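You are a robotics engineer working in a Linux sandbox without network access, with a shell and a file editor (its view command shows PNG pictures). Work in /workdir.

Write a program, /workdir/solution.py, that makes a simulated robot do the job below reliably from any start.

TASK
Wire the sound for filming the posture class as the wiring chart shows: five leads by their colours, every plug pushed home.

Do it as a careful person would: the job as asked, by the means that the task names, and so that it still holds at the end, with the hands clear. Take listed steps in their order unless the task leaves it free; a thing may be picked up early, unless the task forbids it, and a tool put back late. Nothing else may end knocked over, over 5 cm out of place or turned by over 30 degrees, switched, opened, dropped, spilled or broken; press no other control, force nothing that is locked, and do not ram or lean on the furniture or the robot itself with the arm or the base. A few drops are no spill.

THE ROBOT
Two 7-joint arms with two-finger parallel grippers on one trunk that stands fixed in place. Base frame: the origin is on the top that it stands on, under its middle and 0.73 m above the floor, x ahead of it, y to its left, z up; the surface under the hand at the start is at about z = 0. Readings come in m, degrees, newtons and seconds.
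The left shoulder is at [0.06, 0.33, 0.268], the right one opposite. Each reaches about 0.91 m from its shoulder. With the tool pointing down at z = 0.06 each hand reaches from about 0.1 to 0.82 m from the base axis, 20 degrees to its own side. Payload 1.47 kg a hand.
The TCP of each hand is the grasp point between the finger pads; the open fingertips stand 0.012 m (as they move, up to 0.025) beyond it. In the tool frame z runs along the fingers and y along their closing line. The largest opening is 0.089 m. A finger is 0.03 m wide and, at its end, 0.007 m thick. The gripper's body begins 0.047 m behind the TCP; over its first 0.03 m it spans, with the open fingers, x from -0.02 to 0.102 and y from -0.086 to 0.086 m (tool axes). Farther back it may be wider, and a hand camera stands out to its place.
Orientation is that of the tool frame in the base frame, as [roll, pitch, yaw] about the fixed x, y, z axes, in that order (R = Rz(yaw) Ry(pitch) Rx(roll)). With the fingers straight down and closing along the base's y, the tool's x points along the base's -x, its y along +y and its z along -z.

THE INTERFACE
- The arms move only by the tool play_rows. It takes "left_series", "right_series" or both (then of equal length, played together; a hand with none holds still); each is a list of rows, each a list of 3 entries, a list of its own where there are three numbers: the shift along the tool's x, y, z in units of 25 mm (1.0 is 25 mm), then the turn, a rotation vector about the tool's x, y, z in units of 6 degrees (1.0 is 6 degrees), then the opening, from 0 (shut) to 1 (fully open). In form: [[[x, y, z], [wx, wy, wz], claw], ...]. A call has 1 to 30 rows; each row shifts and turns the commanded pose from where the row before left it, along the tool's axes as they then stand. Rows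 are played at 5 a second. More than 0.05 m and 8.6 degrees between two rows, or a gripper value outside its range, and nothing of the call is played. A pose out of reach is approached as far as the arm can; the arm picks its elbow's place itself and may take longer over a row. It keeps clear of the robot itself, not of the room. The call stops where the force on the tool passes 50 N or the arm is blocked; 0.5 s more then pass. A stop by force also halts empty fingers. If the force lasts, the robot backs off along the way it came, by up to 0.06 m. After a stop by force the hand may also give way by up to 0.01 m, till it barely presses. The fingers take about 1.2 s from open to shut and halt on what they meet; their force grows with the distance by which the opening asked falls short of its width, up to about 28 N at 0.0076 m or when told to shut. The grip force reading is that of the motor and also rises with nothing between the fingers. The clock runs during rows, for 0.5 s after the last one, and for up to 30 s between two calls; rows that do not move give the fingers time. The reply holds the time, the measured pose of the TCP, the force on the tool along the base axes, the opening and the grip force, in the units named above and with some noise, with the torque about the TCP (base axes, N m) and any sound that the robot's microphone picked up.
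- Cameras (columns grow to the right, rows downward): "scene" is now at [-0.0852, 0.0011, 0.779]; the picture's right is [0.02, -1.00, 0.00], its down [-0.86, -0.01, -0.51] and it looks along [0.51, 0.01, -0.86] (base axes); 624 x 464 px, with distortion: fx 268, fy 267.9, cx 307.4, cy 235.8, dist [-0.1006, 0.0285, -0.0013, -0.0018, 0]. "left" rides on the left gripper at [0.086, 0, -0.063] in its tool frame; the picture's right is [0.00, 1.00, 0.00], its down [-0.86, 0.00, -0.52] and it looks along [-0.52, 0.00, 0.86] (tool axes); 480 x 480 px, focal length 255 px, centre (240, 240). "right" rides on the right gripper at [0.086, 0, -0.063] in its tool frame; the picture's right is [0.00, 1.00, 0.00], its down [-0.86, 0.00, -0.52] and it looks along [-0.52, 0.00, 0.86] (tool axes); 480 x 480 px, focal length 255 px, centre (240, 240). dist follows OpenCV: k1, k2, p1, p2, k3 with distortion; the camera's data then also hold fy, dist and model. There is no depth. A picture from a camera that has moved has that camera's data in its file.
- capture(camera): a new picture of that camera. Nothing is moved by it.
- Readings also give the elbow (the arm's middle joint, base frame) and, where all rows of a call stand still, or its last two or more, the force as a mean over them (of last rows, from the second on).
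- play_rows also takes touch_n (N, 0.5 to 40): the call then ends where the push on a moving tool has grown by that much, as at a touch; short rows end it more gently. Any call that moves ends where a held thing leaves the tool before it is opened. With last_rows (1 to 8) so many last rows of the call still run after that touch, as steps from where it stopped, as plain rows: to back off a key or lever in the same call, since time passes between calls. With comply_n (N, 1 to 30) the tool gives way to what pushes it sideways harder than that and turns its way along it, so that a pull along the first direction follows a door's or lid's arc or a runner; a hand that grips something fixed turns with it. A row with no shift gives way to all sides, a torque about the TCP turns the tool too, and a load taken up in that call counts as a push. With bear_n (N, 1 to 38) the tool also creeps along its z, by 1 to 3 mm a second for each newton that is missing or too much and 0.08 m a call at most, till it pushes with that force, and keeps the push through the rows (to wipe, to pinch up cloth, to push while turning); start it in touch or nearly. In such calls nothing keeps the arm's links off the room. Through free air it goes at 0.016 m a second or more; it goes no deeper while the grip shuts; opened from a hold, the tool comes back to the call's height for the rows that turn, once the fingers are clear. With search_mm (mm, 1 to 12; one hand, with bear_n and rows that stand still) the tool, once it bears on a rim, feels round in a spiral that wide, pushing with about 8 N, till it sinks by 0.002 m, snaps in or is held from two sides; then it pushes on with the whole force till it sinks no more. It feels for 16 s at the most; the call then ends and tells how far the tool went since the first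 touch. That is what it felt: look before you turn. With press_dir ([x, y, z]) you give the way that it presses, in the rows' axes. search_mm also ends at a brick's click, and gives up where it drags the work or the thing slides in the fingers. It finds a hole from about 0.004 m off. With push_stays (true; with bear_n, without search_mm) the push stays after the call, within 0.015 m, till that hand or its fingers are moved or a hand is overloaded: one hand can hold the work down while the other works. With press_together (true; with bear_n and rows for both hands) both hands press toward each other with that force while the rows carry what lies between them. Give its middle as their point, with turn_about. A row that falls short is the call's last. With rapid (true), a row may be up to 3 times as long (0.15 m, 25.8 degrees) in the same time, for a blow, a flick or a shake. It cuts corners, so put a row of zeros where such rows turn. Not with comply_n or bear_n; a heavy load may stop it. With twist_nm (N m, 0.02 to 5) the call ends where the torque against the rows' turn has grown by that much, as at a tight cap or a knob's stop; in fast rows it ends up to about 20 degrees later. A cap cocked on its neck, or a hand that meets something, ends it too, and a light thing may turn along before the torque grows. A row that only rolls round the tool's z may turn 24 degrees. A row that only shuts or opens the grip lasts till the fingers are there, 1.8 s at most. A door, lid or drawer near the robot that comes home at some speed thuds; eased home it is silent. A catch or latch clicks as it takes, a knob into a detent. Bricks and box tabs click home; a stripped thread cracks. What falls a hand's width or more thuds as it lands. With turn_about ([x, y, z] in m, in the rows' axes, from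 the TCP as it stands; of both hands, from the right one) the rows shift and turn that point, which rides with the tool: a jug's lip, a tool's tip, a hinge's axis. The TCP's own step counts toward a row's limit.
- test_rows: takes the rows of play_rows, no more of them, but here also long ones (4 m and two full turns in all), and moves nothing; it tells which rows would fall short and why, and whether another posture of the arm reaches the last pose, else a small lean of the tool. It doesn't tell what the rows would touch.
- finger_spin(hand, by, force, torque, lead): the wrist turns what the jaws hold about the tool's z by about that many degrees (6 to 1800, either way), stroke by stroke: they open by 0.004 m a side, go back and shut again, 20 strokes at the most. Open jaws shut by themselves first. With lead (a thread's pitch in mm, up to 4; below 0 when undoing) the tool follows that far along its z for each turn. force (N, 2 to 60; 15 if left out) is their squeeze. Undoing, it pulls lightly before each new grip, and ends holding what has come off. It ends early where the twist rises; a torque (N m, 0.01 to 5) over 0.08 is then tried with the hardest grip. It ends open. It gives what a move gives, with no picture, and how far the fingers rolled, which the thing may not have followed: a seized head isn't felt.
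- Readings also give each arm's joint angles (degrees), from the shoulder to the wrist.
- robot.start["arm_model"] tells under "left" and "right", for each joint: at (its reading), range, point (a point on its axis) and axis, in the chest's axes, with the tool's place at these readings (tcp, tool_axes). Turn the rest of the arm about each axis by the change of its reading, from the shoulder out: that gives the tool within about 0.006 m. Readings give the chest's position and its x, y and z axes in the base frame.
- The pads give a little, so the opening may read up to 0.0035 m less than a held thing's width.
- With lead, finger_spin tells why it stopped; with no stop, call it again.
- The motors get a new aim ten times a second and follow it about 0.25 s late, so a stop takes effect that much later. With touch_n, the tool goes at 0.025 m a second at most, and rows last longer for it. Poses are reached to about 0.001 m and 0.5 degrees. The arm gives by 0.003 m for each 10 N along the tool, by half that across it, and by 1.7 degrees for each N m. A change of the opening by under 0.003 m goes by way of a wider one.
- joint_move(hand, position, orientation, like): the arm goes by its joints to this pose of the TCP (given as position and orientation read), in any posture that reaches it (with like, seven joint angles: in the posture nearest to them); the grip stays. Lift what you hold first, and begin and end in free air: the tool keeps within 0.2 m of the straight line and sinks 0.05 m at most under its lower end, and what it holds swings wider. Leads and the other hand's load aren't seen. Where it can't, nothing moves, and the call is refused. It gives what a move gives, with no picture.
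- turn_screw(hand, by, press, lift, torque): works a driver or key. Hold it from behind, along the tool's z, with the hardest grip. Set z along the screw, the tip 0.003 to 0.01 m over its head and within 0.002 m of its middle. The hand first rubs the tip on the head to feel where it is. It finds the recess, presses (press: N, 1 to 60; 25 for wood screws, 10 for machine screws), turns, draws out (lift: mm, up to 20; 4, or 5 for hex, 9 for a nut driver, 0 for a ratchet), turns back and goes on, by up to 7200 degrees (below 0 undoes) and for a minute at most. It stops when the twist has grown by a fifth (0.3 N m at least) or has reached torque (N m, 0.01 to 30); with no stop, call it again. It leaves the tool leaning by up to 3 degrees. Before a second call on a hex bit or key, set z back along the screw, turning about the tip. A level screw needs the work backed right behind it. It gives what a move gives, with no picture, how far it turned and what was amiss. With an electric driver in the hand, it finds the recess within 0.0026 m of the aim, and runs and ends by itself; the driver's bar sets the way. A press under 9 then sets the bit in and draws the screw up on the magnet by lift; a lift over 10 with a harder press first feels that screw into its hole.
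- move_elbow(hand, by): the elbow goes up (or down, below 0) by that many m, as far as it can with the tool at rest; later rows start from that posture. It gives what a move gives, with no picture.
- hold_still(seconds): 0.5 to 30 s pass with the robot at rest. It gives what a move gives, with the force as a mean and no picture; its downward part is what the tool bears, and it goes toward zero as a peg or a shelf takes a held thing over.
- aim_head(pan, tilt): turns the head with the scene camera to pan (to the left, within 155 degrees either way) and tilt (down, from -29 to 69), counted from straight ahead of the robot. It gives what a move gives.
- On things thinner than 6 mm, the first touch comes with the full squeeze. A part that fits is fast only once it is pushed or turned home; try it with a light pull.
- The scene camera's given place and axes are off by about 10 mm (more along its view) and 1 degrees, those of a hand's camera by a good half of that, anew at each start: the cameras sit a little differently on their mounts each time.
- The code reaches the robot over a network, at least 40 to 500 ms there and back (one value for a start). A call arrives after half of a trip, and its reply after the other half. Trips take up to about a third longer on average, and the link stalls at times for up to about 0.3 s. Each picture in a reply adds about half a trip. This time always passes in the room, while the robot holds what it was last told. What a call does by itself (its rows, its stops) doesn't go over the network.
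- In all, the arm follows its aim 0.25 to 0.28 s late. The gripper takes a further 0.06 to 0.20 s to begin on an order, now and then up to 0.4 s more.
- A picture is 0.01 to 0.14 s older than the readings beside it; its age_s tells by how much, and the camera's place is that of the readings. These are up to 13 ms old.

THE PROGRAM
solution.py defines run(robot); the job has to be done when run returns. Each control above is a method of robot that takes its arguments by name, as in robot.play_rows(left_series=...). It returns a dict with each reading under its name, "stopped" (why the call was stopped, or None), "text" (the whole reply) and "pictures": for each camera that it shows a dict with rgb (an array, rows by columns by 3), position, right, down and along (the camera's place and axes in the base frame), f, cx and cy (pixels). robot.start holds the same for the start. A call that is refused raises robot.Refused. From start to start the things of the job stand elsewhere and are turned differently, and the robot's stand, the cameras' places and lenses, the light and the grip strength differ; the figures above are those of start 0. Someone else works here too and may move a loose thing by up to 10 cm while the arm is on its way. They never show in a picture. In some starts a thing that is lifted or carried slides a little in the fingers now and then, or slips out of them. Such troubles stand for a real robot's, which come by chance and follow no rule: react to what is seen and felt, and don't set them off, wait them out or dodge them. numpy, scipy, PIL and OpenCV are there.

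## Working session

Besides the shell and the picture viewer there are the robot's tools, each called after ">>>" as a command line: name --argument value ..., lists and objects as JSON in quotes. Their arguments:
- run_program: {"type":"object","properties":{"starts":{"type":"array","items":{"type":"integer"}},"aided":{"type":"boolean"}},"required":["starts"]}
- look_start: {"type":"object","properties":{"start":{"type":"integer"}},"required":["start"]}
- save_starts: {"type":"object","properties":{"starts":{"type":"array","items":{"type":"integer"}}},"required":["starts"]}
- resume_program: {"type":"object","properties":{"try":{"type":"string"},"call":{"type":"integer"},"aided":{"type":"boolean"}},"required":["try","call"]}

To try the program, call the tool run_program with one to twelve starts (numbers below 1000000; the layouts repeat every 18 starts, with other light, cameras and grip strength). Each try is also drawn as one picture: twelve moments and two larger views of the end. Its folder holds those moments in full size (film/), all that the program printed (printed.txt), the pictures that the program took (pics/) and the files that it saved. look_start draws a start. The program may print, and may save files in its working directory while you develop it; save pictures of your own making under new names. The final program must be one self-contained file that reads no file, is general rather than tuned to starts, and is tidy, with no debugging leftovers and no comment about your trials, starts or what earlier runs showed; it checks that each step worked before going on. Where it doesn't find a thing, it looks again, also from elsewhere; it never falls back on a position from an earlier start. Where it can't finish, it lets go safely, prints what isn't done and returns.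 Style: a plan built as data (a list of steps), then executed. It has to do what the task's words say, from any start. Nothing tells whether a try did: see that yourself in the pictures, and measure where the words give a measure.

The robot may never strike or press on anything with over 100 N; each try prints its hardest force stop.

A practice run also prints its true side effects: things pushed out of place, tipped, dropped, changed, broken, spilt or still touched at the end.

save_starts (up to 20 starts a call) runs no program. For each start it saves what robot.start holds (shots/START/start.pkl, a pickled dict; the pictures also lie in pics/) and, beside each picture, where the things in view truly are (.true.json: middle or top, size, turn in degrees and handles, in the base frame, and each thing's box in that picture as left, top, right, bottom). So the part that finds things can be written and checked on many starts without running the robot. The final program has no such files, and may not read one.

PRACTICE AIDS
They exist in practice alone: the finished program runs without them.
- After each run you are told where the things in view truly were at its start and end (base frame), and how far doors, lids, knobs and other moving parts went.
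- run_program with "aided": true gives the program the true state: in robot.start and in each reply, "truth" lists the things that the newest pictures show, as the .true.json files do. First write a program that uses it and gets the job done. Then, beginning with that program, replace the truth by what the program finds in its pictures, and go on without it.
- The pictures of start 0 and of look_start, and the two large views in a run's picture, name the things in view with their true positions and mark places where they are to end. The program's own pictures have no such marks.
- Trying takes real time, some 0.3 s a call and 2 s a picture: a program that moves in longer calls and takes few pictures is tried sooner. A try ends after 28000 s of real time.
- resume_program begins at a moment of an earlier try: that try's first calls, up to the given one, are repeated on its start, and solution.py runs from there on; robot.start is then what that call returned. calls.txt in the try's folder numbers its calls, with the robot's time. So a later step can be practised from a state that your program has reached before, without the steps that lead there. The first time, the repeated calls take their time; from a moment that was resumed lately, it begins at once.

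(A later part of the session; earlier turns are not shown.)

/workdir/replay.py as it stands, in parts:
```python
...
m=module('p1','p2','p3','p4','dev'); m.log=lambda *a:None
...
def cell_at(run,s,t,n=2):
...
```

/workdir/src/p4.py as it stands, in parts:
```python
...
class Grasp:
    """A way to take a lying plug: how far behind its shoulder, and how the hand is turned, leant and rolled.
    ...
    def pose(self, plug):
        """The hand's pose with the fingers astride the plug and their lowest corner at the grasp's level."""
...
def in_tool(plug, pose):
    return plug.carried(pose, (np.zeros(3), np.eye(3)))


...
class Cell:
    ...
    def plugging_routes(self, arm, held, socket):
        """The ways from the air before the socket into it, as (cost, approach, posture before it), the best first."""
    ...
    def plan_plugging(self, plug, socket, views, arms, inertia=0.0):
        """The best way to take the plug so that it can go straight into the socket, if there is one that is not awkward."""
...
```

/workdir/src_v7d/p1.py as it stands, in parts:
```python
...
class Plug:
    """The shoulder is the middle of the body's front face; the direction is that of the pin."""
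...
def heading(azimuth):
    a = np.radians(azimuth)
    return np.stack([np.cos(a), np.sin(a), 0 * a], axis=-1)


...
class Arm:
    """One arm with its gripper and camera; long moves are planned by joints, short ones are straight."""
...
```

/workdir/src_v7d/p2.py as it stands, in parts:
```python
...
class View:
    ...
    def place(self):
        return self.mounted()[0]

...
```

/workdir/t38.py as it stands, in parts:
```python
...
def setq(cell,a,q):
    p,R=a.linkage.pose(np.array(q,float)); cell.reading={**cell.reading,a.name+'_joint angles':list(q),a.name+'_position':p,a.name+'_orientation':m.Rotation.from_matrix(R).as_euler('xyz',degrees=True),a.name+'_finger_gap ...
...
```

```bash
cd /workdir && awk '/^== purple SPKR IN t 1759/{f=1} /^DONE SPKR IN/{print; exit} f' runs/051_start85/log.txt | grep -v "^ tap\|^ push\|^ try\|^close\|^cover\|^stand\|^merits\|^survey" | cut -c1-135 | head -30; grep -h "^then\|^move" runs/051_*/log.txt | grep -v None | grep "^then" | awk '{print int($4)}' | sort -n | uniq -c | tr '\n' ';'; grep -c "^survey" runs/051_*/log.txt | tr '\n' ' '; cat > t54.py <<'E'
from t38 import *
import time
cell=cell_at(51,85,950.8); socket=cell.sockets['SPKR IN']; print(socket.place.round(3),socket.turn,cell.sockets['CAM IN'].place.round(3))
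for a in cell.arms.values(): setq(cell,a,m.Arm.PARKED)
lying=m.Plug(m.PURPLE,m.UP*.0075,m.heading(0)); held=m.in_tool(lying,m.Grasp().pose(lying))
for a in cell.arms.values():
    r=cell.plugging_routes(a,held,socket); seen=set()
    for c,ap,q in r:
        if ap not in seen: seen.add(ap); print(a.name,round(c,1),ap,q.round())
src=open('src/p4.py').read()
socket.failed_approaches=[99]*10
for x,y,az in ((.25,-.427,-90),(.231,-.388,-70),(.331,-.233,-40),(.345,-.325,-60),(.331,-.382,-100),(.125,-.157,-140),(.3,-.3,-90),(.3,-.3,-120),(.3,-.2,-90),(.3,-.1,-90),(.3,-.1,-120),(.25,-.2,-150),(.3,-.1,90),(.3,0,60)):
    mv=cell.plan_plugging(m.Plug(m.PURPLE,np.array([x,y,.0075]),m.heading(az)),socket,[],cell.arms.values()); print(x,y,az,mv and (mv.arm.name,round(mv.cost,1),mv.approach))
E
python3 t54.py
```

```text
== purple SPKR IN t 1759.8
move [ 0.142 -0.191 0.008] -140 left G(14,0,50,0) None 2.8 [ 60. 16. 3. 126. 70. 51. -130.]
then G(33,0,50,0) None 3.4 8
shut 0.0144 [-0.3 -0.1 -0.7] None
lay [ 0.132 -0.042 0.008] -163
== purple SPKR IN t 1892.5
move [ 0.113 -0.045 0.008] -170 left G(22,0,50,0) None 2.8 [ 27. 11. 27. 133. 42. 70. -142.]
move [ 0.113 -0.047 0.007] -171 right G(22,6,50,0) 15 17.1 [ 49. 10. 4. 131. 27. 83. -157.]
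then G(22,6,50,0) 0 14.6 20
shut 0.0151 [-0.5 0.9 0.1] None
before 0 [ 59. -67. -72. 163. -101. 47. -120.] F=[-1.0, -0.1, -0.3] gap=0.0149 
hover slid 0.4 side 1.6 ring [ 0.9 -1. 0. ] None F=[0.4, 0.4, -0.1] gap=0.0149 
DONE SPKR IN True None
      3 6;      5 7;      7 8;     13 9;     17 10;     11 11;     13 12;     13 13;      8 14;     10 15;     11 16;      4 17;      1 18;      3 19;      3 20;      1 21;runs/051_start72/log.txt:1 runs/051_start73/log.txt:1 runs/051_start74/log.txt:2 runs/051_start75/log.txt:1 runs/051_start76/log.txt:1 runs/051_start77/log.txt:1 runs/051_start78/log.txt:1 runs/051_start79/log.txt:1 runs/051_start80/log.txt:1 runs/051_start84/log.txt:1 runs/051_start85/log.txt:10 runs/051_start86/log.txt:1 [ 0.544 -0.346  0.07 ] 0.0 [ 0.404 -0.266  0.031]
right 5.7 30 [-66. -25.  46. 153.  80.  47.  71.]
right 5.9 0 [  59.  -70.  -72.  163. -102.   50. -121.]
right 6.3 15 [-42. -28.  37. 160.  87.  27.  86.]
0.25 -0.427 -90 None
0.231 -0.388 -70 None
0.331 -0.233 -40 None
0.345 -0.325 -60 None
0.331 -0.382 -100 None
0.125 -0.157 -140 None
0.3 -0.3 -90 None
0.3 -0.3 -120 None
0.3 -0.2 -90 None
0.3 -0.1 -90 None
0.3 -0.1 -120 None
0.25 -0.2 -150 None
0.3 -0.1 90 None
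0.3 0 60 None
```

```bash
cd /workdir && ls && wc -l src/*.py solution.py && cat build.py
```

```text
__pycache__
build.py
dv.py
e1.py
e2.py
e3.py
e4.py
e5.py
e6.py
e7.py
ed.py
hover.txt
hv.py
kin.py
labels.pkl
lg.py
lib0.py
lint.py
log.txt
mt.py
off.py
pics
pv.py
replay.py
runs
sb.py
shots
solution.py
src
src_v2
src_v3
src_v3b
src_v4
src_v5
src_v5b
src_v6
src_v7a
src_v7b
src_v7c
src_v7d
start0
t1.py
t10.py
t11.py
t12.py
t13.py
t14.py
t15.py
t16.py
t17.py
t18.py
t19.py
t2.py
t20.py
t21.py
t22.py
t23.py
t24.py
t25.py
t26.py
t27.py
t28.py
t3.py
t30.py
t31.py
t32.py
t33.py
t34.py
t35.py
t36.py
t37.py
t38.py
t39.py
t4.py
t40.py
t41.py
t42.py
t43.py
t5.py
t50.py
t51.py
t52.py
t53.py
t54.py
t6.py
t7.py
t8.py
t9.py
v
vu.py
    24 src/dev.py
   543 src/p1.py
   210 src/p2.py
   190 src/p3.py
  1016 src/p4.py
    21 src/res.py
    86 src/t_job.py
    40 src/t_probe.py
    31 src/t_survey.py
     8 src/x_a.py
    15 src/x_b.py
     1 src/x_t.py
  1985 solution.py
  4170 total
import sys,glob
parts=sorted(glob.glob('/workdir/src/p[0-9].py'))
s=''.join(open(p).read() for p in parts)
if 'final' in sys.argv: s=''.join(l for l in s.splitlines(True) if '#DEV' not in l)
else: s+='\n\n'+open('/workdir/src/dev.py').read()
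for a in sys.argv[1:]:
    if a.endswith('.py'): s+='\n'+open(a).read()
open('/workdir/solution.py','w').write(s); compile(s,'s','exec'); print(s.count('\n'),'lines')
```

```bash
cd /workdir && sed -n 1,520p src/p4.py
```

```text
# ---------------------------------------------------------------- grasps

GRIP_BACK = 0.022
SHIFT_LIFT = 0.04
JUST_OFF = 0.0008


@dataclass(frozen=True)
class Grasp:
    """A way to take a lying plug: how far behind its shoulder, and how the hand is turned, leant and rolled.

    Farther back the grasp is on the cable, which may run aside of the plug's axis, bent away from it and at a higher level.
    """
    back: float = GRIP_BACK
    skew: float = 0
    lean: float = 50
    roll: float = 0
    aside: float = 0
    bend: float = 0
    level: float = JUST_OFF
    on_cable: bool = False

    @property
    def tail(self):
        return np.hypot(self.back, self.aside)

    @property
    def penalty(self):
        place = 2.5 + 15 * (self.tail + self.level) if self.on_cable else 50 * abs(self.back - 0.016)
        return place + abs(wrap(2 * self.skew)) / 6.5 + abs(self.roll) / 4

    @property
    def tread(self):
        """Half the length over which the pads come down beside the plug."""
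        return 0.008 if self.lean > 40 else 0.016

    def width(self, lead):
        return 2 * (CABLE_RADIUS if self.on_cable else lead.radius)

    def gap(self, lead):
        a, play = np.radians(self.skew), 0.005 if self.on_cable else 0.002 if self.roll else 0.0035
        return self.width(lead) / abs(np.cos(a)) + 2 * (self.tread * abs(np.tan(a)) + play)

    def spot(self, plug):
        return np.r_[(plug.at(-self.back) + self.aside * np.cross(UP, plug.direction))[:2], self.width(plug.lead) / 2]

    def azimuth(self, plug):
        return azimuth_of(plug.direction) + self.bend + self.skew

    def pose(self, plug):
        """The hand's pose with the fingers astride the plug and their lowest corner at the grasp's level."""
        roll = axis_rotation(heading(self.azimuth(plug)), np.radians(self.roll))
        R = roll @ leaning(self.azimuth(plug), self.lean)
        p = self.spot(plug) - R @ [-FINGER_HALF * np.sign(self.lean), 0, FINGER_END]
        outer = self.gap(plug.lead) / 2 + FINGER_THICK
        lowest = min((p + R @ [x, y, FINGER_END])[2] for x, y in product((-FINGER_HALF, FINGER_HALF), (-outer, outer)))
        return p + roll[:, 2] * (self.level - lowest) / roll[2, 2], R

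    def squared(self, plug):
        """The plug as it lies once the pads have shut on it."""
        direction = heading(azimuth_of(plug.direction) + wrap(2 * self.skew) / 2)
        return Plug(plug.lead, plug.at(-self.back) + direction * self.back, direction)

    def crowding(self, plug, views):
        """Square millimetres of stray cable under the fingers and between them; at a cable, also of what runs over it."""
        grid = level_grid(np.r_[self.spot(plug)[:2], self.level + 0.002], self.tread - 0.001,
                          self.gap(plug.lead) / 2 + FINGER_THICK, 0.001, self.azimuth(plug))
        others = set(LEADS) - {plug.lead}
        if self.on_cable:
            return overhung(views, grid, others).sum()
        return (covered(views, grid, others) if self.back > BODY else covered(views, grid, LEADS, plug)).sum()


APPROACH_PENALTIES = {0: 0, 15: 0.4, -15: 0.6, 30: 1.2, -30: 2.5, 45: 3, -45: 5}
ROCKING = ((35, 0), (35, 1), (22, 1), (10, 1), (10, 0), (10, -1), (22, -1), (35, -1))
PULLS = np.linspace(14, 37, 48)
RAKE_STROKES = (None, (-0.003, 0.026), (-0.003, 0.032), (0.022, -0.004))
PLUGGING_GRASPS = [Grasp(skew=skew) for skew in (0, 6, -6, 12, -12)]
PULLING_GRASPS = [Grasp(BODY + FINGER_HALF + 0.003, skew + reverse, 0) for skew, reverse in product((0, 12, -12), (0, 180))]
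SHIFTING_GRASPS = [Grasp(back, skew + reverse, lean, roll)
                   for back, reverse in product((0.022, 0.014, 0.006, 0.033), (0, 180))
                   for skew, lean, roll in [*product((0, 15, -15, 30, -30), (50, 25, 0), (0,)),
                                            *product((0, 15, -15), (0, 25), (10, -10, 18, -18))]]


def cable_grasps(plug, course):
    """Grasps along the course of the cable behind the plug."""
    grasps = []
    for nearer, point, farther in islice(zip(course, course[1:], course[2:]), 0, None, 2):
        offset, bend = point - plug.shoulder, azimuth_of(nearer - farther) - azimuth_of(plug.direction)
        levels = {max(point[2] - sink, JUST_OFF) for sink in (0.008, 0.0017)} if point[2] > 0.008 else {JUST_OFF}
        grasps += [Grasp(-dot(offset, plug.direction), reverse, lean, 0, dot(offset, np.cross(UP, plug.direction)), bend, level, True)
                   for reverse, lean, level in product((0, 180), (0, 30), levels)]
    return [grasp for grasp in grasps if grasp.tail > BODY + RELIEF]


def trailing(end, start, goal):
    """Where the end of a cable comes to lie when a point of it is drawn over the table from the start to the goal."""
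    tail, way = (end - start) * [1, 1, 0], (goal - start) * [1, 1, 0]
    angle = 2 * np.arctan(np.tan(angle_about(UP, -way, tail) / 2) * np.exp(-norm(way) / norm(tail)))
    return goal + norm(tail) * heading(azimuth_of(-way) + np.degrees(angle))


def upright_pose(held, place, approach):
    """The hand's pose, reaching in towards that azimuth, with the held plug upright and its shoulder at the place."""
    R = leaning(approach + 180, -40)
    pointing = R @ held.direction
    R = axis_rotation(unit(pointing - UP), np.pi) @ axis_rotation(pointing, np.pi) @ R
    return place - R @ held.shoulder, R


def in_tool(plug, pose):
    return plug.carried(pose, (np.zeros(3), np.eye(3)))


def in_room(held, pose):
    return held.carried((np.zeros(3), np.eye(3)), pose)


def righted(held, pose, ahead, share):
    """The hand's pose turned about the pin's tip, to right a plug whose lean accounts for a share of its hole's offset ahead."""
    (p, R), plug = pose, in_room(held, pose)
    tip = plug.at(plug.lead.pin) - unit(R[:, 2] * [1, 1, 0]) * ahead
    turn = axis_rotation(unit(np.cross(R[:, 2], UP)), np.clip(share * ahead / (GRIP_BACK + plug.lead.pin), -0.14, 0.14))
    return tip + turn @ (p - tip), turn @ R


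def at_level(pose, z):
    return np.r_[pose[0][:2], z], pose[1]


def effort(plug, place):
    """How much of a move it is from where a plug lies to another place."""
    return norm(place.at(-GRIP_BACK) - plug.at(-GRIP_BACK)) / 0.06 + abs(np.degrees(angle_about(UP, plug.direction, place.direction))) / 25


def picking_routes(arm, grasp, plug, height):
    """The arm's routes to look at a plug, take it and lift it to that height; the elbow may sink on the way down."""
    pose = grasp.pose(plug)
    stops = [(shifted(pose, UP * 0.09), 0.012), (shifted(pose, UP * 0.035), 0.0005), (pose, 0.0005),
             (at_level(pose, height), 0.015 if height > 0.1 else 0.0005)]
    return arm.routes(stops, gap=grasp.gap(plug.lead), other_at=Arm.PARKED, elbow_room=0.06)


def plugging_stops(held, socket, approach):
    """Stops backwards: with the plug home, over the socket, and in the air before it."""
    home = upright_pose(held, socket.place, approach)
    hover = shifted(home, UP * (held.lead.pin + 0.012))
    before = at_level(shifted(hover, -heading(approach) * 0.07), max(CARRY_HEIGHT, hover[0][2]))
    return [(home, 0.0005), (hover, 0.004), (before, 0.015)]


def canted(arm, socket, grip, shift, yaw, cant):
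    """The hand's pose with a gripped device shifted, turned about its inner front foot, and canted to show its underside."""
    turn = axis_rotation(UP, np.radians(-arm.side * yaw)) @ axis_rotation(heading(socket.turn), np.radians(-arm.side * cant))
    foot, raised = socket.front_foot(-arm.side), UP * (2 * socket.half_width - 0.01) * np.sin(np.radians(cant))
    return foot + shift + raised + turn @ (grip[0] - foot), turn @ grip[1]


@dataclass
class Move:
    """A planned pick; without an approach the plug is only to be shifted to a better place."""
    cost: float
    arm: Arm
    plug: Plug
    grasp: Grasp
    posture: np.ndarray
    approach: float = None

    def resembles(self, arm, pose):
        p, R = self.grasp.pose(self.plug)
        return arm is self.arm and norm(p - pose[0]) < 0.03 and turn_between(R, pose[1]) < 20


class HoleFinder:
    """What is believed about where the hole's mouth lies from the pin's tip: ahead, to the left and upwards.

    A light tap stops on the panel or, near the hole, lower down in its funnel; each tap narrows the belief.
    """

    STEP = 0.00025

    def __init__(self, lead, doubt):
        self.width, self.depth = lead.pin_radius * 1.2, lead.pin_radius * 1.3
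        self.ahead, self.left, self.up = np.meshgrid(*(np.arange(-reach, reach, self.STEP) for reach in (0.011, 0.004, 0.005)), indexing="ij")
        self.belief = np.prod([(1 + (offset / spread) ** 2) ** -power for offset, spread, power in
                               ((self.ahead, doubt, 1.2), (self.left, 0.001, 2), (self.up + 0.0005, 0.0014, 3))], axis=0)

    def miss(self, spot):
        return np.hypot(self.ahead - spot[0], self.left - spot[1])

    def aim(self):
        """The most promising spot for the next tap, at the likeliest level of the panel."""
        best = ndimage.gaussian_filter(self.belief.sum(axis=2), 0.35 * self.width / self.STEP, mode="constant").argmax()
        return np.array([self.ahead[..., 0].flat[best], self.left[..., 0].flat[best], np.average(self.up, weights=self.belief)])

    def note_tap(self, spot):
        """Takes in where a tap stopped; gives the chance that the pin is in the funnel."""
        miss = self.miss(spot)
        level = self.up - self.depth * np.maximum(1 - miss / self.width, 0)
        self.belief *= np.exp(-0.5 * ((spot[2] - level) / 0.0004) ** 2) + 0.01 + 0.3 * ((miss < 0.0007) & (spot[2] < level))
        self.belief /= self.belief.sum()
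        return self.belief[miss < 0.6 * self.width].sum()

    def note_refusal(self, spot):
        """Takes in that the pin did not slide in when it was pressed here."""
        self.belief *= np.clip(self.miss(spot) / (0.6 * self.width), 0.45, 1) ** 3


# ---------------------------------------------------------------- the workplace

SURVEY_STANDS = [((0.33, 0.25, 0.34), 0, 10), ((0.3, 0.46, 0.33), 0, 20), ((0.42, 0.40, 0.35), 120, 5),
                 ((0.38, 0.04, 0.31), 50, 10), ((0.17, -0.04, 0.21), 25, 58), ((0.3, -0.2, 0.34), 0, 10)]
MORE_SURVEY_STANDS = [((0.46, 0.44, 0.38), 150, 5), ((0.38, 0.33, 0.38), 0, 5), ((0.36, 0.14, 0.36), 0, 10),
                      ((0.44, -0.3, 0.38), 60, 0)]
OVERVIEW_STANDS = [((0.25, 0.21, 0.38), 0, 12)]
MORE_OVERVIEW_STANDS = [((0.38, 0.3, 0.38), 0, 5), ((0.3, 0.46, 0.36), 0, 10), ((0.16, 0.06, 0.33), 0, 5), ((0.36, 0.04, 0.34), 30, 5)]


class Cell:
    """The robot at its table, with what it has seen there."""

    def __init__(self, robot):
        self.robot, self.reading = robot, robot.start
        self.arms = {name: Arm(self, name) for name in HANDS}
        self.sockets, self.views, self.trapped, self.snapped = {}, [], set(), False

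    def call(self, control, **arguments):
        try:
            reply = getattr(self.robot, control)(**arguments)
        except self.robot.Refused as refusal:
            log("refused", control, refusal, np.round(arguments.get("like", 0)), [a.joints.round() for a in self.arms.values()], arguments.get("hand"))  #DEV
            raise Refusal(f"{control} was refused: {refusal}") from None
        self.reading = {**self.reading, **reply}
        self.snapped |= "snap" in reply["text"]
        watch(self, control, reply)  #DEV
        return reply

    def anchors(self, lead):
        """Where the lead rises from the sockets that it is plugged into."""
        return [socket.place + UP * (BODY + RELIEF) for socket in self.sockets.values() if socket.lead == lead]

    def obstacles(self):
        """Upright boxes over the wall, the door, the chart, the things to the right, the devices and their plugs."""
        wall = (0.95, 0, 0, 0.25, 1.0, 1.5)
        if len(self.sockets) < len(PANELS):
            return [wall, (0.82, 0.93, 0, 0.25, 0.5, 1.5), (0.78, 0, 0, 0.25, 1.0, 0.28), (0.4, -0.8, 0, 0.25, 0.42, 0.06),
                    (0.46, 0, 0, 0.14, 0.55, 0.12), (0.48, 0.33, 0, 0.12, 0.18, 0.19)]
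        x, y, _ = self.sockets["MUSIC"].place
        return [wall, (x + 0.45, y + 0.98, 0, 0.25, 0.5, 1.5),
                (x + 0.3, y + 0.04, 0, 0.18, 0.22, 0.1), (x + 0.3, y + 0.04, 0, 0.135, 0.22, 0.27),
                (0.3, y - 0.8, 0, 0.2, 0.42, 0.055), (0.7, -0.9, 0, 0.2, 0.42, 0.3)] + self.device_boxes()

    def device_boxes(self):
        standing = [(*socket.place[:2], 0, socket.lead.radius, socket.lead.radius, socket.place[2] + BODY + RELIEF)
                    for socket in self.sockets.values() if socket.lead]
        return standing + [box for socket in self.sockets.values() for box in socket.device_boxes()]

    def among_leads(self, places, allowed=0.0):
        """Whether a hand at these places would be low over the devices, where the plugged leads arch."""
        front = min((socket.place[0] - 0.03 for socket in self.sockets.values() if socket.lead), default=np.inf)
        return (places[:, 0] > max(front, allowed + 0.02)) & (np.abs(places[:, 1]) < 0.5) & (places[:, 2] < 0.27)

    # ------------------------------------------------------------ looking

    def looks(self, stands, hands=HANDS):
        """Pictures from stands of (camera place, azimuth, tilt), given for the left arm and mirrored for the right."""
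        views = []
        for arm in sorted((self.arms[hand] for hand in hands), key=lambda arm: arm.side * arm.pose[0][1]):
            for (x, y, z), azimuth, tilt in stands:
                for make_room in (y < 0.2, True):
                    try:
                        if make_room:
                            arm.other.park()
                        arm.go(camera_pose((x, y * arm.side, z), azimuth * arm.side, tilt))
                        arm.set_gap(FULL_GAP)
                        views.append(arm.look())
                        break
                    except Setback:
                        log("stand", (x, y, z))  #DEV
                        continue
        return views

    def survey(self, wanted):
        """Finds and names the empty sockets, these above all; the first time, it also learns how the hand cameras sit."""
        arms, sightings, views, found = list(self.arms.values()), [], [], {}
        for stands in (SURVEY_STANDS, MORE_SURVEY_STANDS):
            new = self.looks(stands)
            views += new
            sightings += [(view, pixel) for view in new
                          for pixel in find_rings(view, np.array([0.45, 0, 0.045]), 0.2, 0.58, scales=(0.93, 1.1))]
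            if sightings and not self.sockets:
                for tolerance in (0.014, 0.004):
                    calibrate(arms, group_sightings(sightings, tolerance, 2))
            if sightings:
                found = name_sockets(group_sightings(sightings, 0.002, 2), 0.45 if self.sockets else 0.25)
            if wanted <= set(found):
                break
        log("survey", {k: ((v.place - self.sockets[k].place) * 1000).round() for k, v in found.items() if k in self.sockets})  #DEV
        if not self.sockets:
            if not wanted <= set(found):
                raise Setback("not all of the sockets were found")
            for arm in arms:
                arm.white = colour_cast([view for view in views if view.arm is arm])
            self.sockets = found
        moved = [socket for label, socket in found.items()
                 if not self.sockets[label].lead and norm(socket.place - self.sockets[label].place) < 0.16]
        for socket in moved:
            self.relocate(self.sockets[socket.label], socket.place, socket.turn)
        for socket in moved:
            self.sockets[socket.label].place = socket.place

    def relocate(self, socket, place, turn):
        """Notes a socket's new place; the other sockets of the mixer go with it."""
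        R, old, by = axis_rotation(UP, np.radians(turn - socket.turn)), socket.place, turn - socket.turn
        for other in self.sockets.values():
            if other is socket or other.on_mixer and socket.on_mixer:
                other.place, other.turn = place + R @ (other.place - old), other.turn + by

    def track(self, socket):
        """Checks a socket's place in the last pictures, else from close by; if it is not where it was, surveys afresh."""
        x, y, _ = socket.place
        close_by = [((x - 0.07, abs(y) + 0.07 * (not socket.on_mixer), 0.35), 0, 10)]
        if not (self.confirm(socket, self.views) or self.confirm(socket, self.looks(close_by, [HANDS[int(y < 0)]]))):
            self.survey({socket.label})

    def confirm(self, socket, views):
        """Whether the pictures show a ring of the socket's device about where it was; if so, notes its place."""
        neighbours = [other for other in self.sockets.values() if other.on_mixer and socket.on_mixer and not other.lead]
        for ring in [socket] + neighbours:
            places = [view.at_height(pixel, ring.place[2]) for view, pixel in self.ring_sightings(ring, views)]
            if places and norm(np.mean(places, axis=0) - ring.place) < (0.008 if ring is socket else 0.003):
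                self.relocate(ring, np.mean(places, axis=0), ring.turn)
                return True
        return False

    def ring_sightings(self, socket, views):
        """The socket's ring in those pictures that show it about where it was; farther off, its label must suit."""
        sightings = []
        for view in views:
            for pixel in find_rings(view, socket.place, 0.008, 0.008, least=0.8)[:1]:
                place = view.at_height(pixel, socket.place[2])
                if norm(place - socket.place) < 0.005 or read_label(place, [view], list(PANELS))[0].argmax() == list(PANELS).index(socket.label):
                    sightings.append((view, pixel))
        return sightings

    def loose_plugs(self, lead, views):
        """The lead's plugs that lie on the table, the surest first; what shows on other things or in a socket is none."""
        plugs, things = [], self.obstacles()
        seen = [(score, plug, view) for view in views for score, plug in lying_plugs(view, lead) if score > 0.68]
        for _, plug, view in sorted(seen, key=lambda sighting: -sighting[0]):
            middle = plug.at(-BODY / 2)
            apart = all(norm(middle - other.at(-BODY / 2)) > 0.015 for other in plugs)
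            sight_line = np.linspace(middle + UP * 0.006, view.place, 200)
            if apart and box_distance(sight_line, things).min() > 0:
                plugs.append(plug)
        return plugs

    def look_over(self):
        self.views = self.looks(OVERVIEW_STANDS)

    def look_further(self):
        if len(self.views) <= 2 * len(OVERVIEW_STANDS):
            self.views += self.looks(MORE_OVERVIEW_STANDS)

    def find_plugs(self, lead):
        """The lead's ends that are not plugged in, from the last look over the table and from more places if need be."""
        wanted = 2 - len(self.anchors(lead))
        if len(self.loose_plugs(lead, self.views)) < wanted:
            self.look_further()
        return self.loose_plugs(lead, self.views)[:wanted]

    def free_end(self, lead, partner):
        """For a plug that does not lie plain to see: a stand-in, as far as may be from the other end's socket, and its cable."""
        plane, points = level_grid(np.array([self.sockets["MUSIC"].place[0] - 0.12, 0, 0]), 0.24, 0.48, 0.003), []
        for layer in (plane + UP * z for z in np.arange(CABLE_RADIUS, 0.1, 0.005)):
            points += list(layer[covered(self.views, layer, [lead]) > 0.8])
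        things = self.obstacles()
        points = [point for point in points if box_distance(point, things) > 0]
        for point in sorted(points, key=lambda point: -norm(point - partner.place))[:200:10]:
            course = max((follow_cable(self.views, lead, point, unit(heading(azimuth) + UP * rise), 0.25)
                          for azimuth, rise in product(range(0, 360, 60), (0, 1.5))),
                         key=lambda course: norm((([point] + course)[-1] - point)[:2]))
            if len(course) > 8:
                return Plug(lead, np.r_[point[:2], lead.radius], heading(azimuth_of(point - course[4]))), course[3:]
        raise Setback(f"the free end of the {lead.colour} lead cannot be made out")

    # ------------------------------------------------------------ planning

    def has_room(self, grasp, plug):
        """Whether the hand fits at the plug, and the plug can turn square to the pads."""
        (p, R), balls, boxes = grasp.pose(plug), hand_balls(grasp.gap(plug.lead)), self.obstacles()
        tip = grasp.squared(plug).at(plug.lead.pin)
        return ((box_distance(p + balls[:, :3] @ R.T, boxes) - balls[:, 3]).min() > 0.0005
                and (grasp.skew % 180 == 0 or box_distance(tip, boxes) > 0.003))

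    def loops_over(self, lead, spot, views):
        """Square millimetres of the other, plugged leads that hang about a spot; a finger in such a loop would drag a device."""
        plugged = [other for other in LEADS if other != lead and self.anchors(other)]
        return overhung(views, level_grid(spot, 0.024, 0.024, 0.002), plugged).sum() * 4 if plugged else 0.0

    def ranked(self, grasps, plug, views, most_crowding):
        """The grasps that have room and are not too crowded, as (penalty, grasp), the best first."""
        loops = cache(lambda *spot: max(self.loops_over(plug.lead, np.array(spot), views) - 100, 0) / 4)
        crowded = [(grasp.crowding(plug, views) + loops(*grasp.spot(plug)), grasp) for grasp in grasps if self.has_room(grasp, plug)]
        return sorted(((grasp.penalty + crowding / 4, grasp) for crowding, grasp in crowded if crowding <= most_crowding),
                      key=lambda pair: pair[0])

    def plugging_routes(self, arm, held, socket):
        """The ways from the air before the socket into it, as (cost, approach, posture before it), the best first."""
        found = []
        for approach, penalty in APPROACH_PENALTIES.items():
            chains, costs = arm.routes(plugging_stops(held, socket, approach), gap=2 * held.lead.radius + 0.009, other_at=Arm.PARKED)
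            penalty += 2 * socket.failed_approaches.count(approach)
            found += [(cost + penalty, approach, chain[-1]) for chain, cost in zip(chains[::4], costs[::4])]
        return sorted(found, key=lambda route: route[0])

    def plan_plugging(self, plug, socket, views, arms, inertia=0.0):
        """The best way to take the plug so that it can go straight into the socket, if there is one that is not awkward."""
        grasps, moves = self.ranked(PLUGGING_GRASPS, plug, views, 12)[:4 if views else 1], []
        for arm in arms:
            ends, pairs = None, []
            for penalty, grasp in grasps:
                pose = grasp.pose(plug)
                if any(move.resembles(arm, pose) for move in socket.earlier_moves):
                    continue
                held = in_tool(grasp.squared(plug), pose)
                chains, costs = picking_routes(arm, grasp, plug, CARRY_HEIGHT)
                if len(chains) and ends is None:
                    ends = self.plugging_routes(arm, held, socket)
                for (chain, cost), (more, approach, before) in product(zip(chains[::3], costs[::3]), ends or []):
                    total = penalty + cost + more + norm(before - chain[-1]) / 60 + inertia * norm(chain[0] - arm.joints)
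                    if total < 22 + 2 * len(socket.failed_approaches):
                        pairs.append((Move(total, arm, plug, grasp, chain[0], approach), chain[-1], before, held))
            pairs.sort(key=lambda pair: pair[0].cost)
            moves += islice((move for move, lifted, before, held in pairs[:10] + pairs[10:400:6]
                             if arm.line_is_clear(lifted, before, held, gap=2 * plug.lead.radius, other_at=Arm.PARKED)), 1)
        return min(moves, key=lambda move: move.cost, default=None)

    def plan_shifting(self, grasps, arms, shunned, plug, views, present):
        """The best of these ways to take the plug or its cable at all; an arm that is present is preferred, and as it stands."""
        ranked = self.ranked(grasps, plug, views, 70)
        for choice, inertia in [([present], 0.02)] * bool(present) + [(arms, 0.0)]:
            best = None
            for (penalty, grasp), arm in product(ranked, choice):
                pose = grasp.pose(plug)
                if best is not None and penalty + 0.5 > best.cost:
                    break
                if any(move.resembles(arm, pose) for move in shunned):
                    continue
                chains, costs = picking_routes(arm, grasp, plug, pose[0][2] + SHIFT_LIFT)
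                costs = costs + penalty + inertia * norm(chains[:, 0] - arm.joints)
                if len(chains) and (best is None or costs.min() < best.cost):
                    best = Move(costs.min(), arm, plug, grasp, chains[costs.argmin(), 0])
            if best:
                return best
        raise Setback(f"no hand can get at the {plug.lead.colour} lead's end")

    def plan_move(self, socket, plug, views, present):
        """A move into the socket, or else to a better place, unlike those that came to nothing before."""
        arms = list(self.arms.values())
        move = present and self.plan_plugging(plug, socket, views, [present], 0.02) or self.plan_plugging(plug, socket, views, arms)
        return move or self.plan_shifting(SHIFTING_GRASPS + cable_grasps(plug, cable_behind(views, plug, 0.22)),
                                          arms, socket.earlier_moves, plug, views, present)

    def free_places(self, plug, grasp, shunned):
        """Places to lay the plug, clear of cables and within its lead's reach, as (cost, plug), the best first."""
        lead, grip, front = plug.lead, grasp.spot(plug), self.sockets["MUSIC"].place[0] - (0.11 if grasp.on_cable else 0.08)
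        table = level_grid(np.array([0.24, 0, 0.003]), 0.2, 0.45, 0.003)
        clutter = overhung(self.views, table, set(LEADS) - {lead}) + 0.3 * covered(self.views, table, [lead], plug)
        clutter, places = cv2.blur(clutter, (17, 17)), []
        leash = min(0.27, lead.length - norm(grip - plug.shoulder) - 0.11)
        for row, column, turn in product(range(0, len(table), 6), range(0, table.shape[1], 9), (0, 25, -25, 50, -50, 80, -80)):
            spot, direction = np.r_[table[row, column, :2], lead.radius], heading(azimuth_of(plug.direction) + turn)
            place = Plug(lead, spot + direction * GRIP_BACK, direction)
            goal = grasp.spot(place)
            if (all(0.15 < x < front + 0.02 * beside and abs(y) < 0.38 for beside, (x, y, _) in enumerate((spot, goal)))
                    and all(norm(goal - anchor) < max(leash, norm(grip - anchor) + 0.02) for anchor in self.anchors(lead))):
                if grasp.on_cable:
                    lag = norm((trailing(plug.shoulder, grip, goal) - place.shoulder)[:2]) / 0.007
                else:
                    lag = max(dot(plug.shoulder - place.shoulder, plug.direction), 0) / 0.05
                repeats = sum(np.exp(-(norm(place.shoulder - earlier) / 0.06) ** 2) for earlier in shunned)
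                places.append((effort(plug, place) + lag + 8 * repeats + 150 * clutter[row, column], place))
        return sorted(places, key=lambda pair: pair[0])

    def resting_places(self, hold, socket):
        """The free places to try: first those from which the plug goes easily into the socket, then those on the way."""
        places = self.free_places(hold.plug, hold.grasp, socket.plug_places[:-1] if socket else [])
        rated = ((cost, place, self.plan_plugging(place, socket, [], self.arms.values())) for cost, place in places[:500] if socket)
        handy = sorted(islice(((cost + move.cost, place) for cost, place, move in rated if move), 25), key=lambda pair: pair[0])
        if handy:
            places.sort(key=lambda pair: pair[0] + 2 * effort(pair[1], handy[0][1]))
        return [place for _, place in handy + places[:400]]

    # ------------------------------------------------------------ taking and laying down

    def look_closely(self, arm, plug):
        """The lying plug as the hand over it sees it, and that picture."""
        view = arm.look()
        score, seen = match_plug(view, view.tint(plug.lead), plug.lead, plug.at(-0.016), UP,
                                 heading(azimuth_of(plug.direction) + np.arange(-40, 41, 10.0)))
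        seen, misfit = fit_plug(seen, [view], np.array([0.01, 0.01, 0.0001, 0.5, 0.002]))
        log("close", round(score, 2), round(misfit, 3), ((seen.shoulder - plug.shoulder) * 1000).round(), truth(self, seen))  #DEV
        if score < 0.5 or misfit > 0.08:
            raise Setback(f"the {plug.lead.colour} plug is not where it was seen")
        return seen, view

    def close_in(self, plug, plan, record):
        """Brings a hand over the plug and measures it from there; gives the move to make, which it also records."""
        moves = [plan(plug, self.views, None)]
        try:
            for _ in range(3):
                move, arm = moves[-1], moves[-1].arm
                log("move", plug.shoulder.round(3), round(float(azimuth_of(plug.direction))), arm.name, move.grasp, move.approach, round(move.cost, 1), move.posture.round())  #DEV
                arm.other.park()
                arm.set_gap(0.055)
                arm.travel([move.posture])
                if move.grasp.on_cable:
                    return move
```

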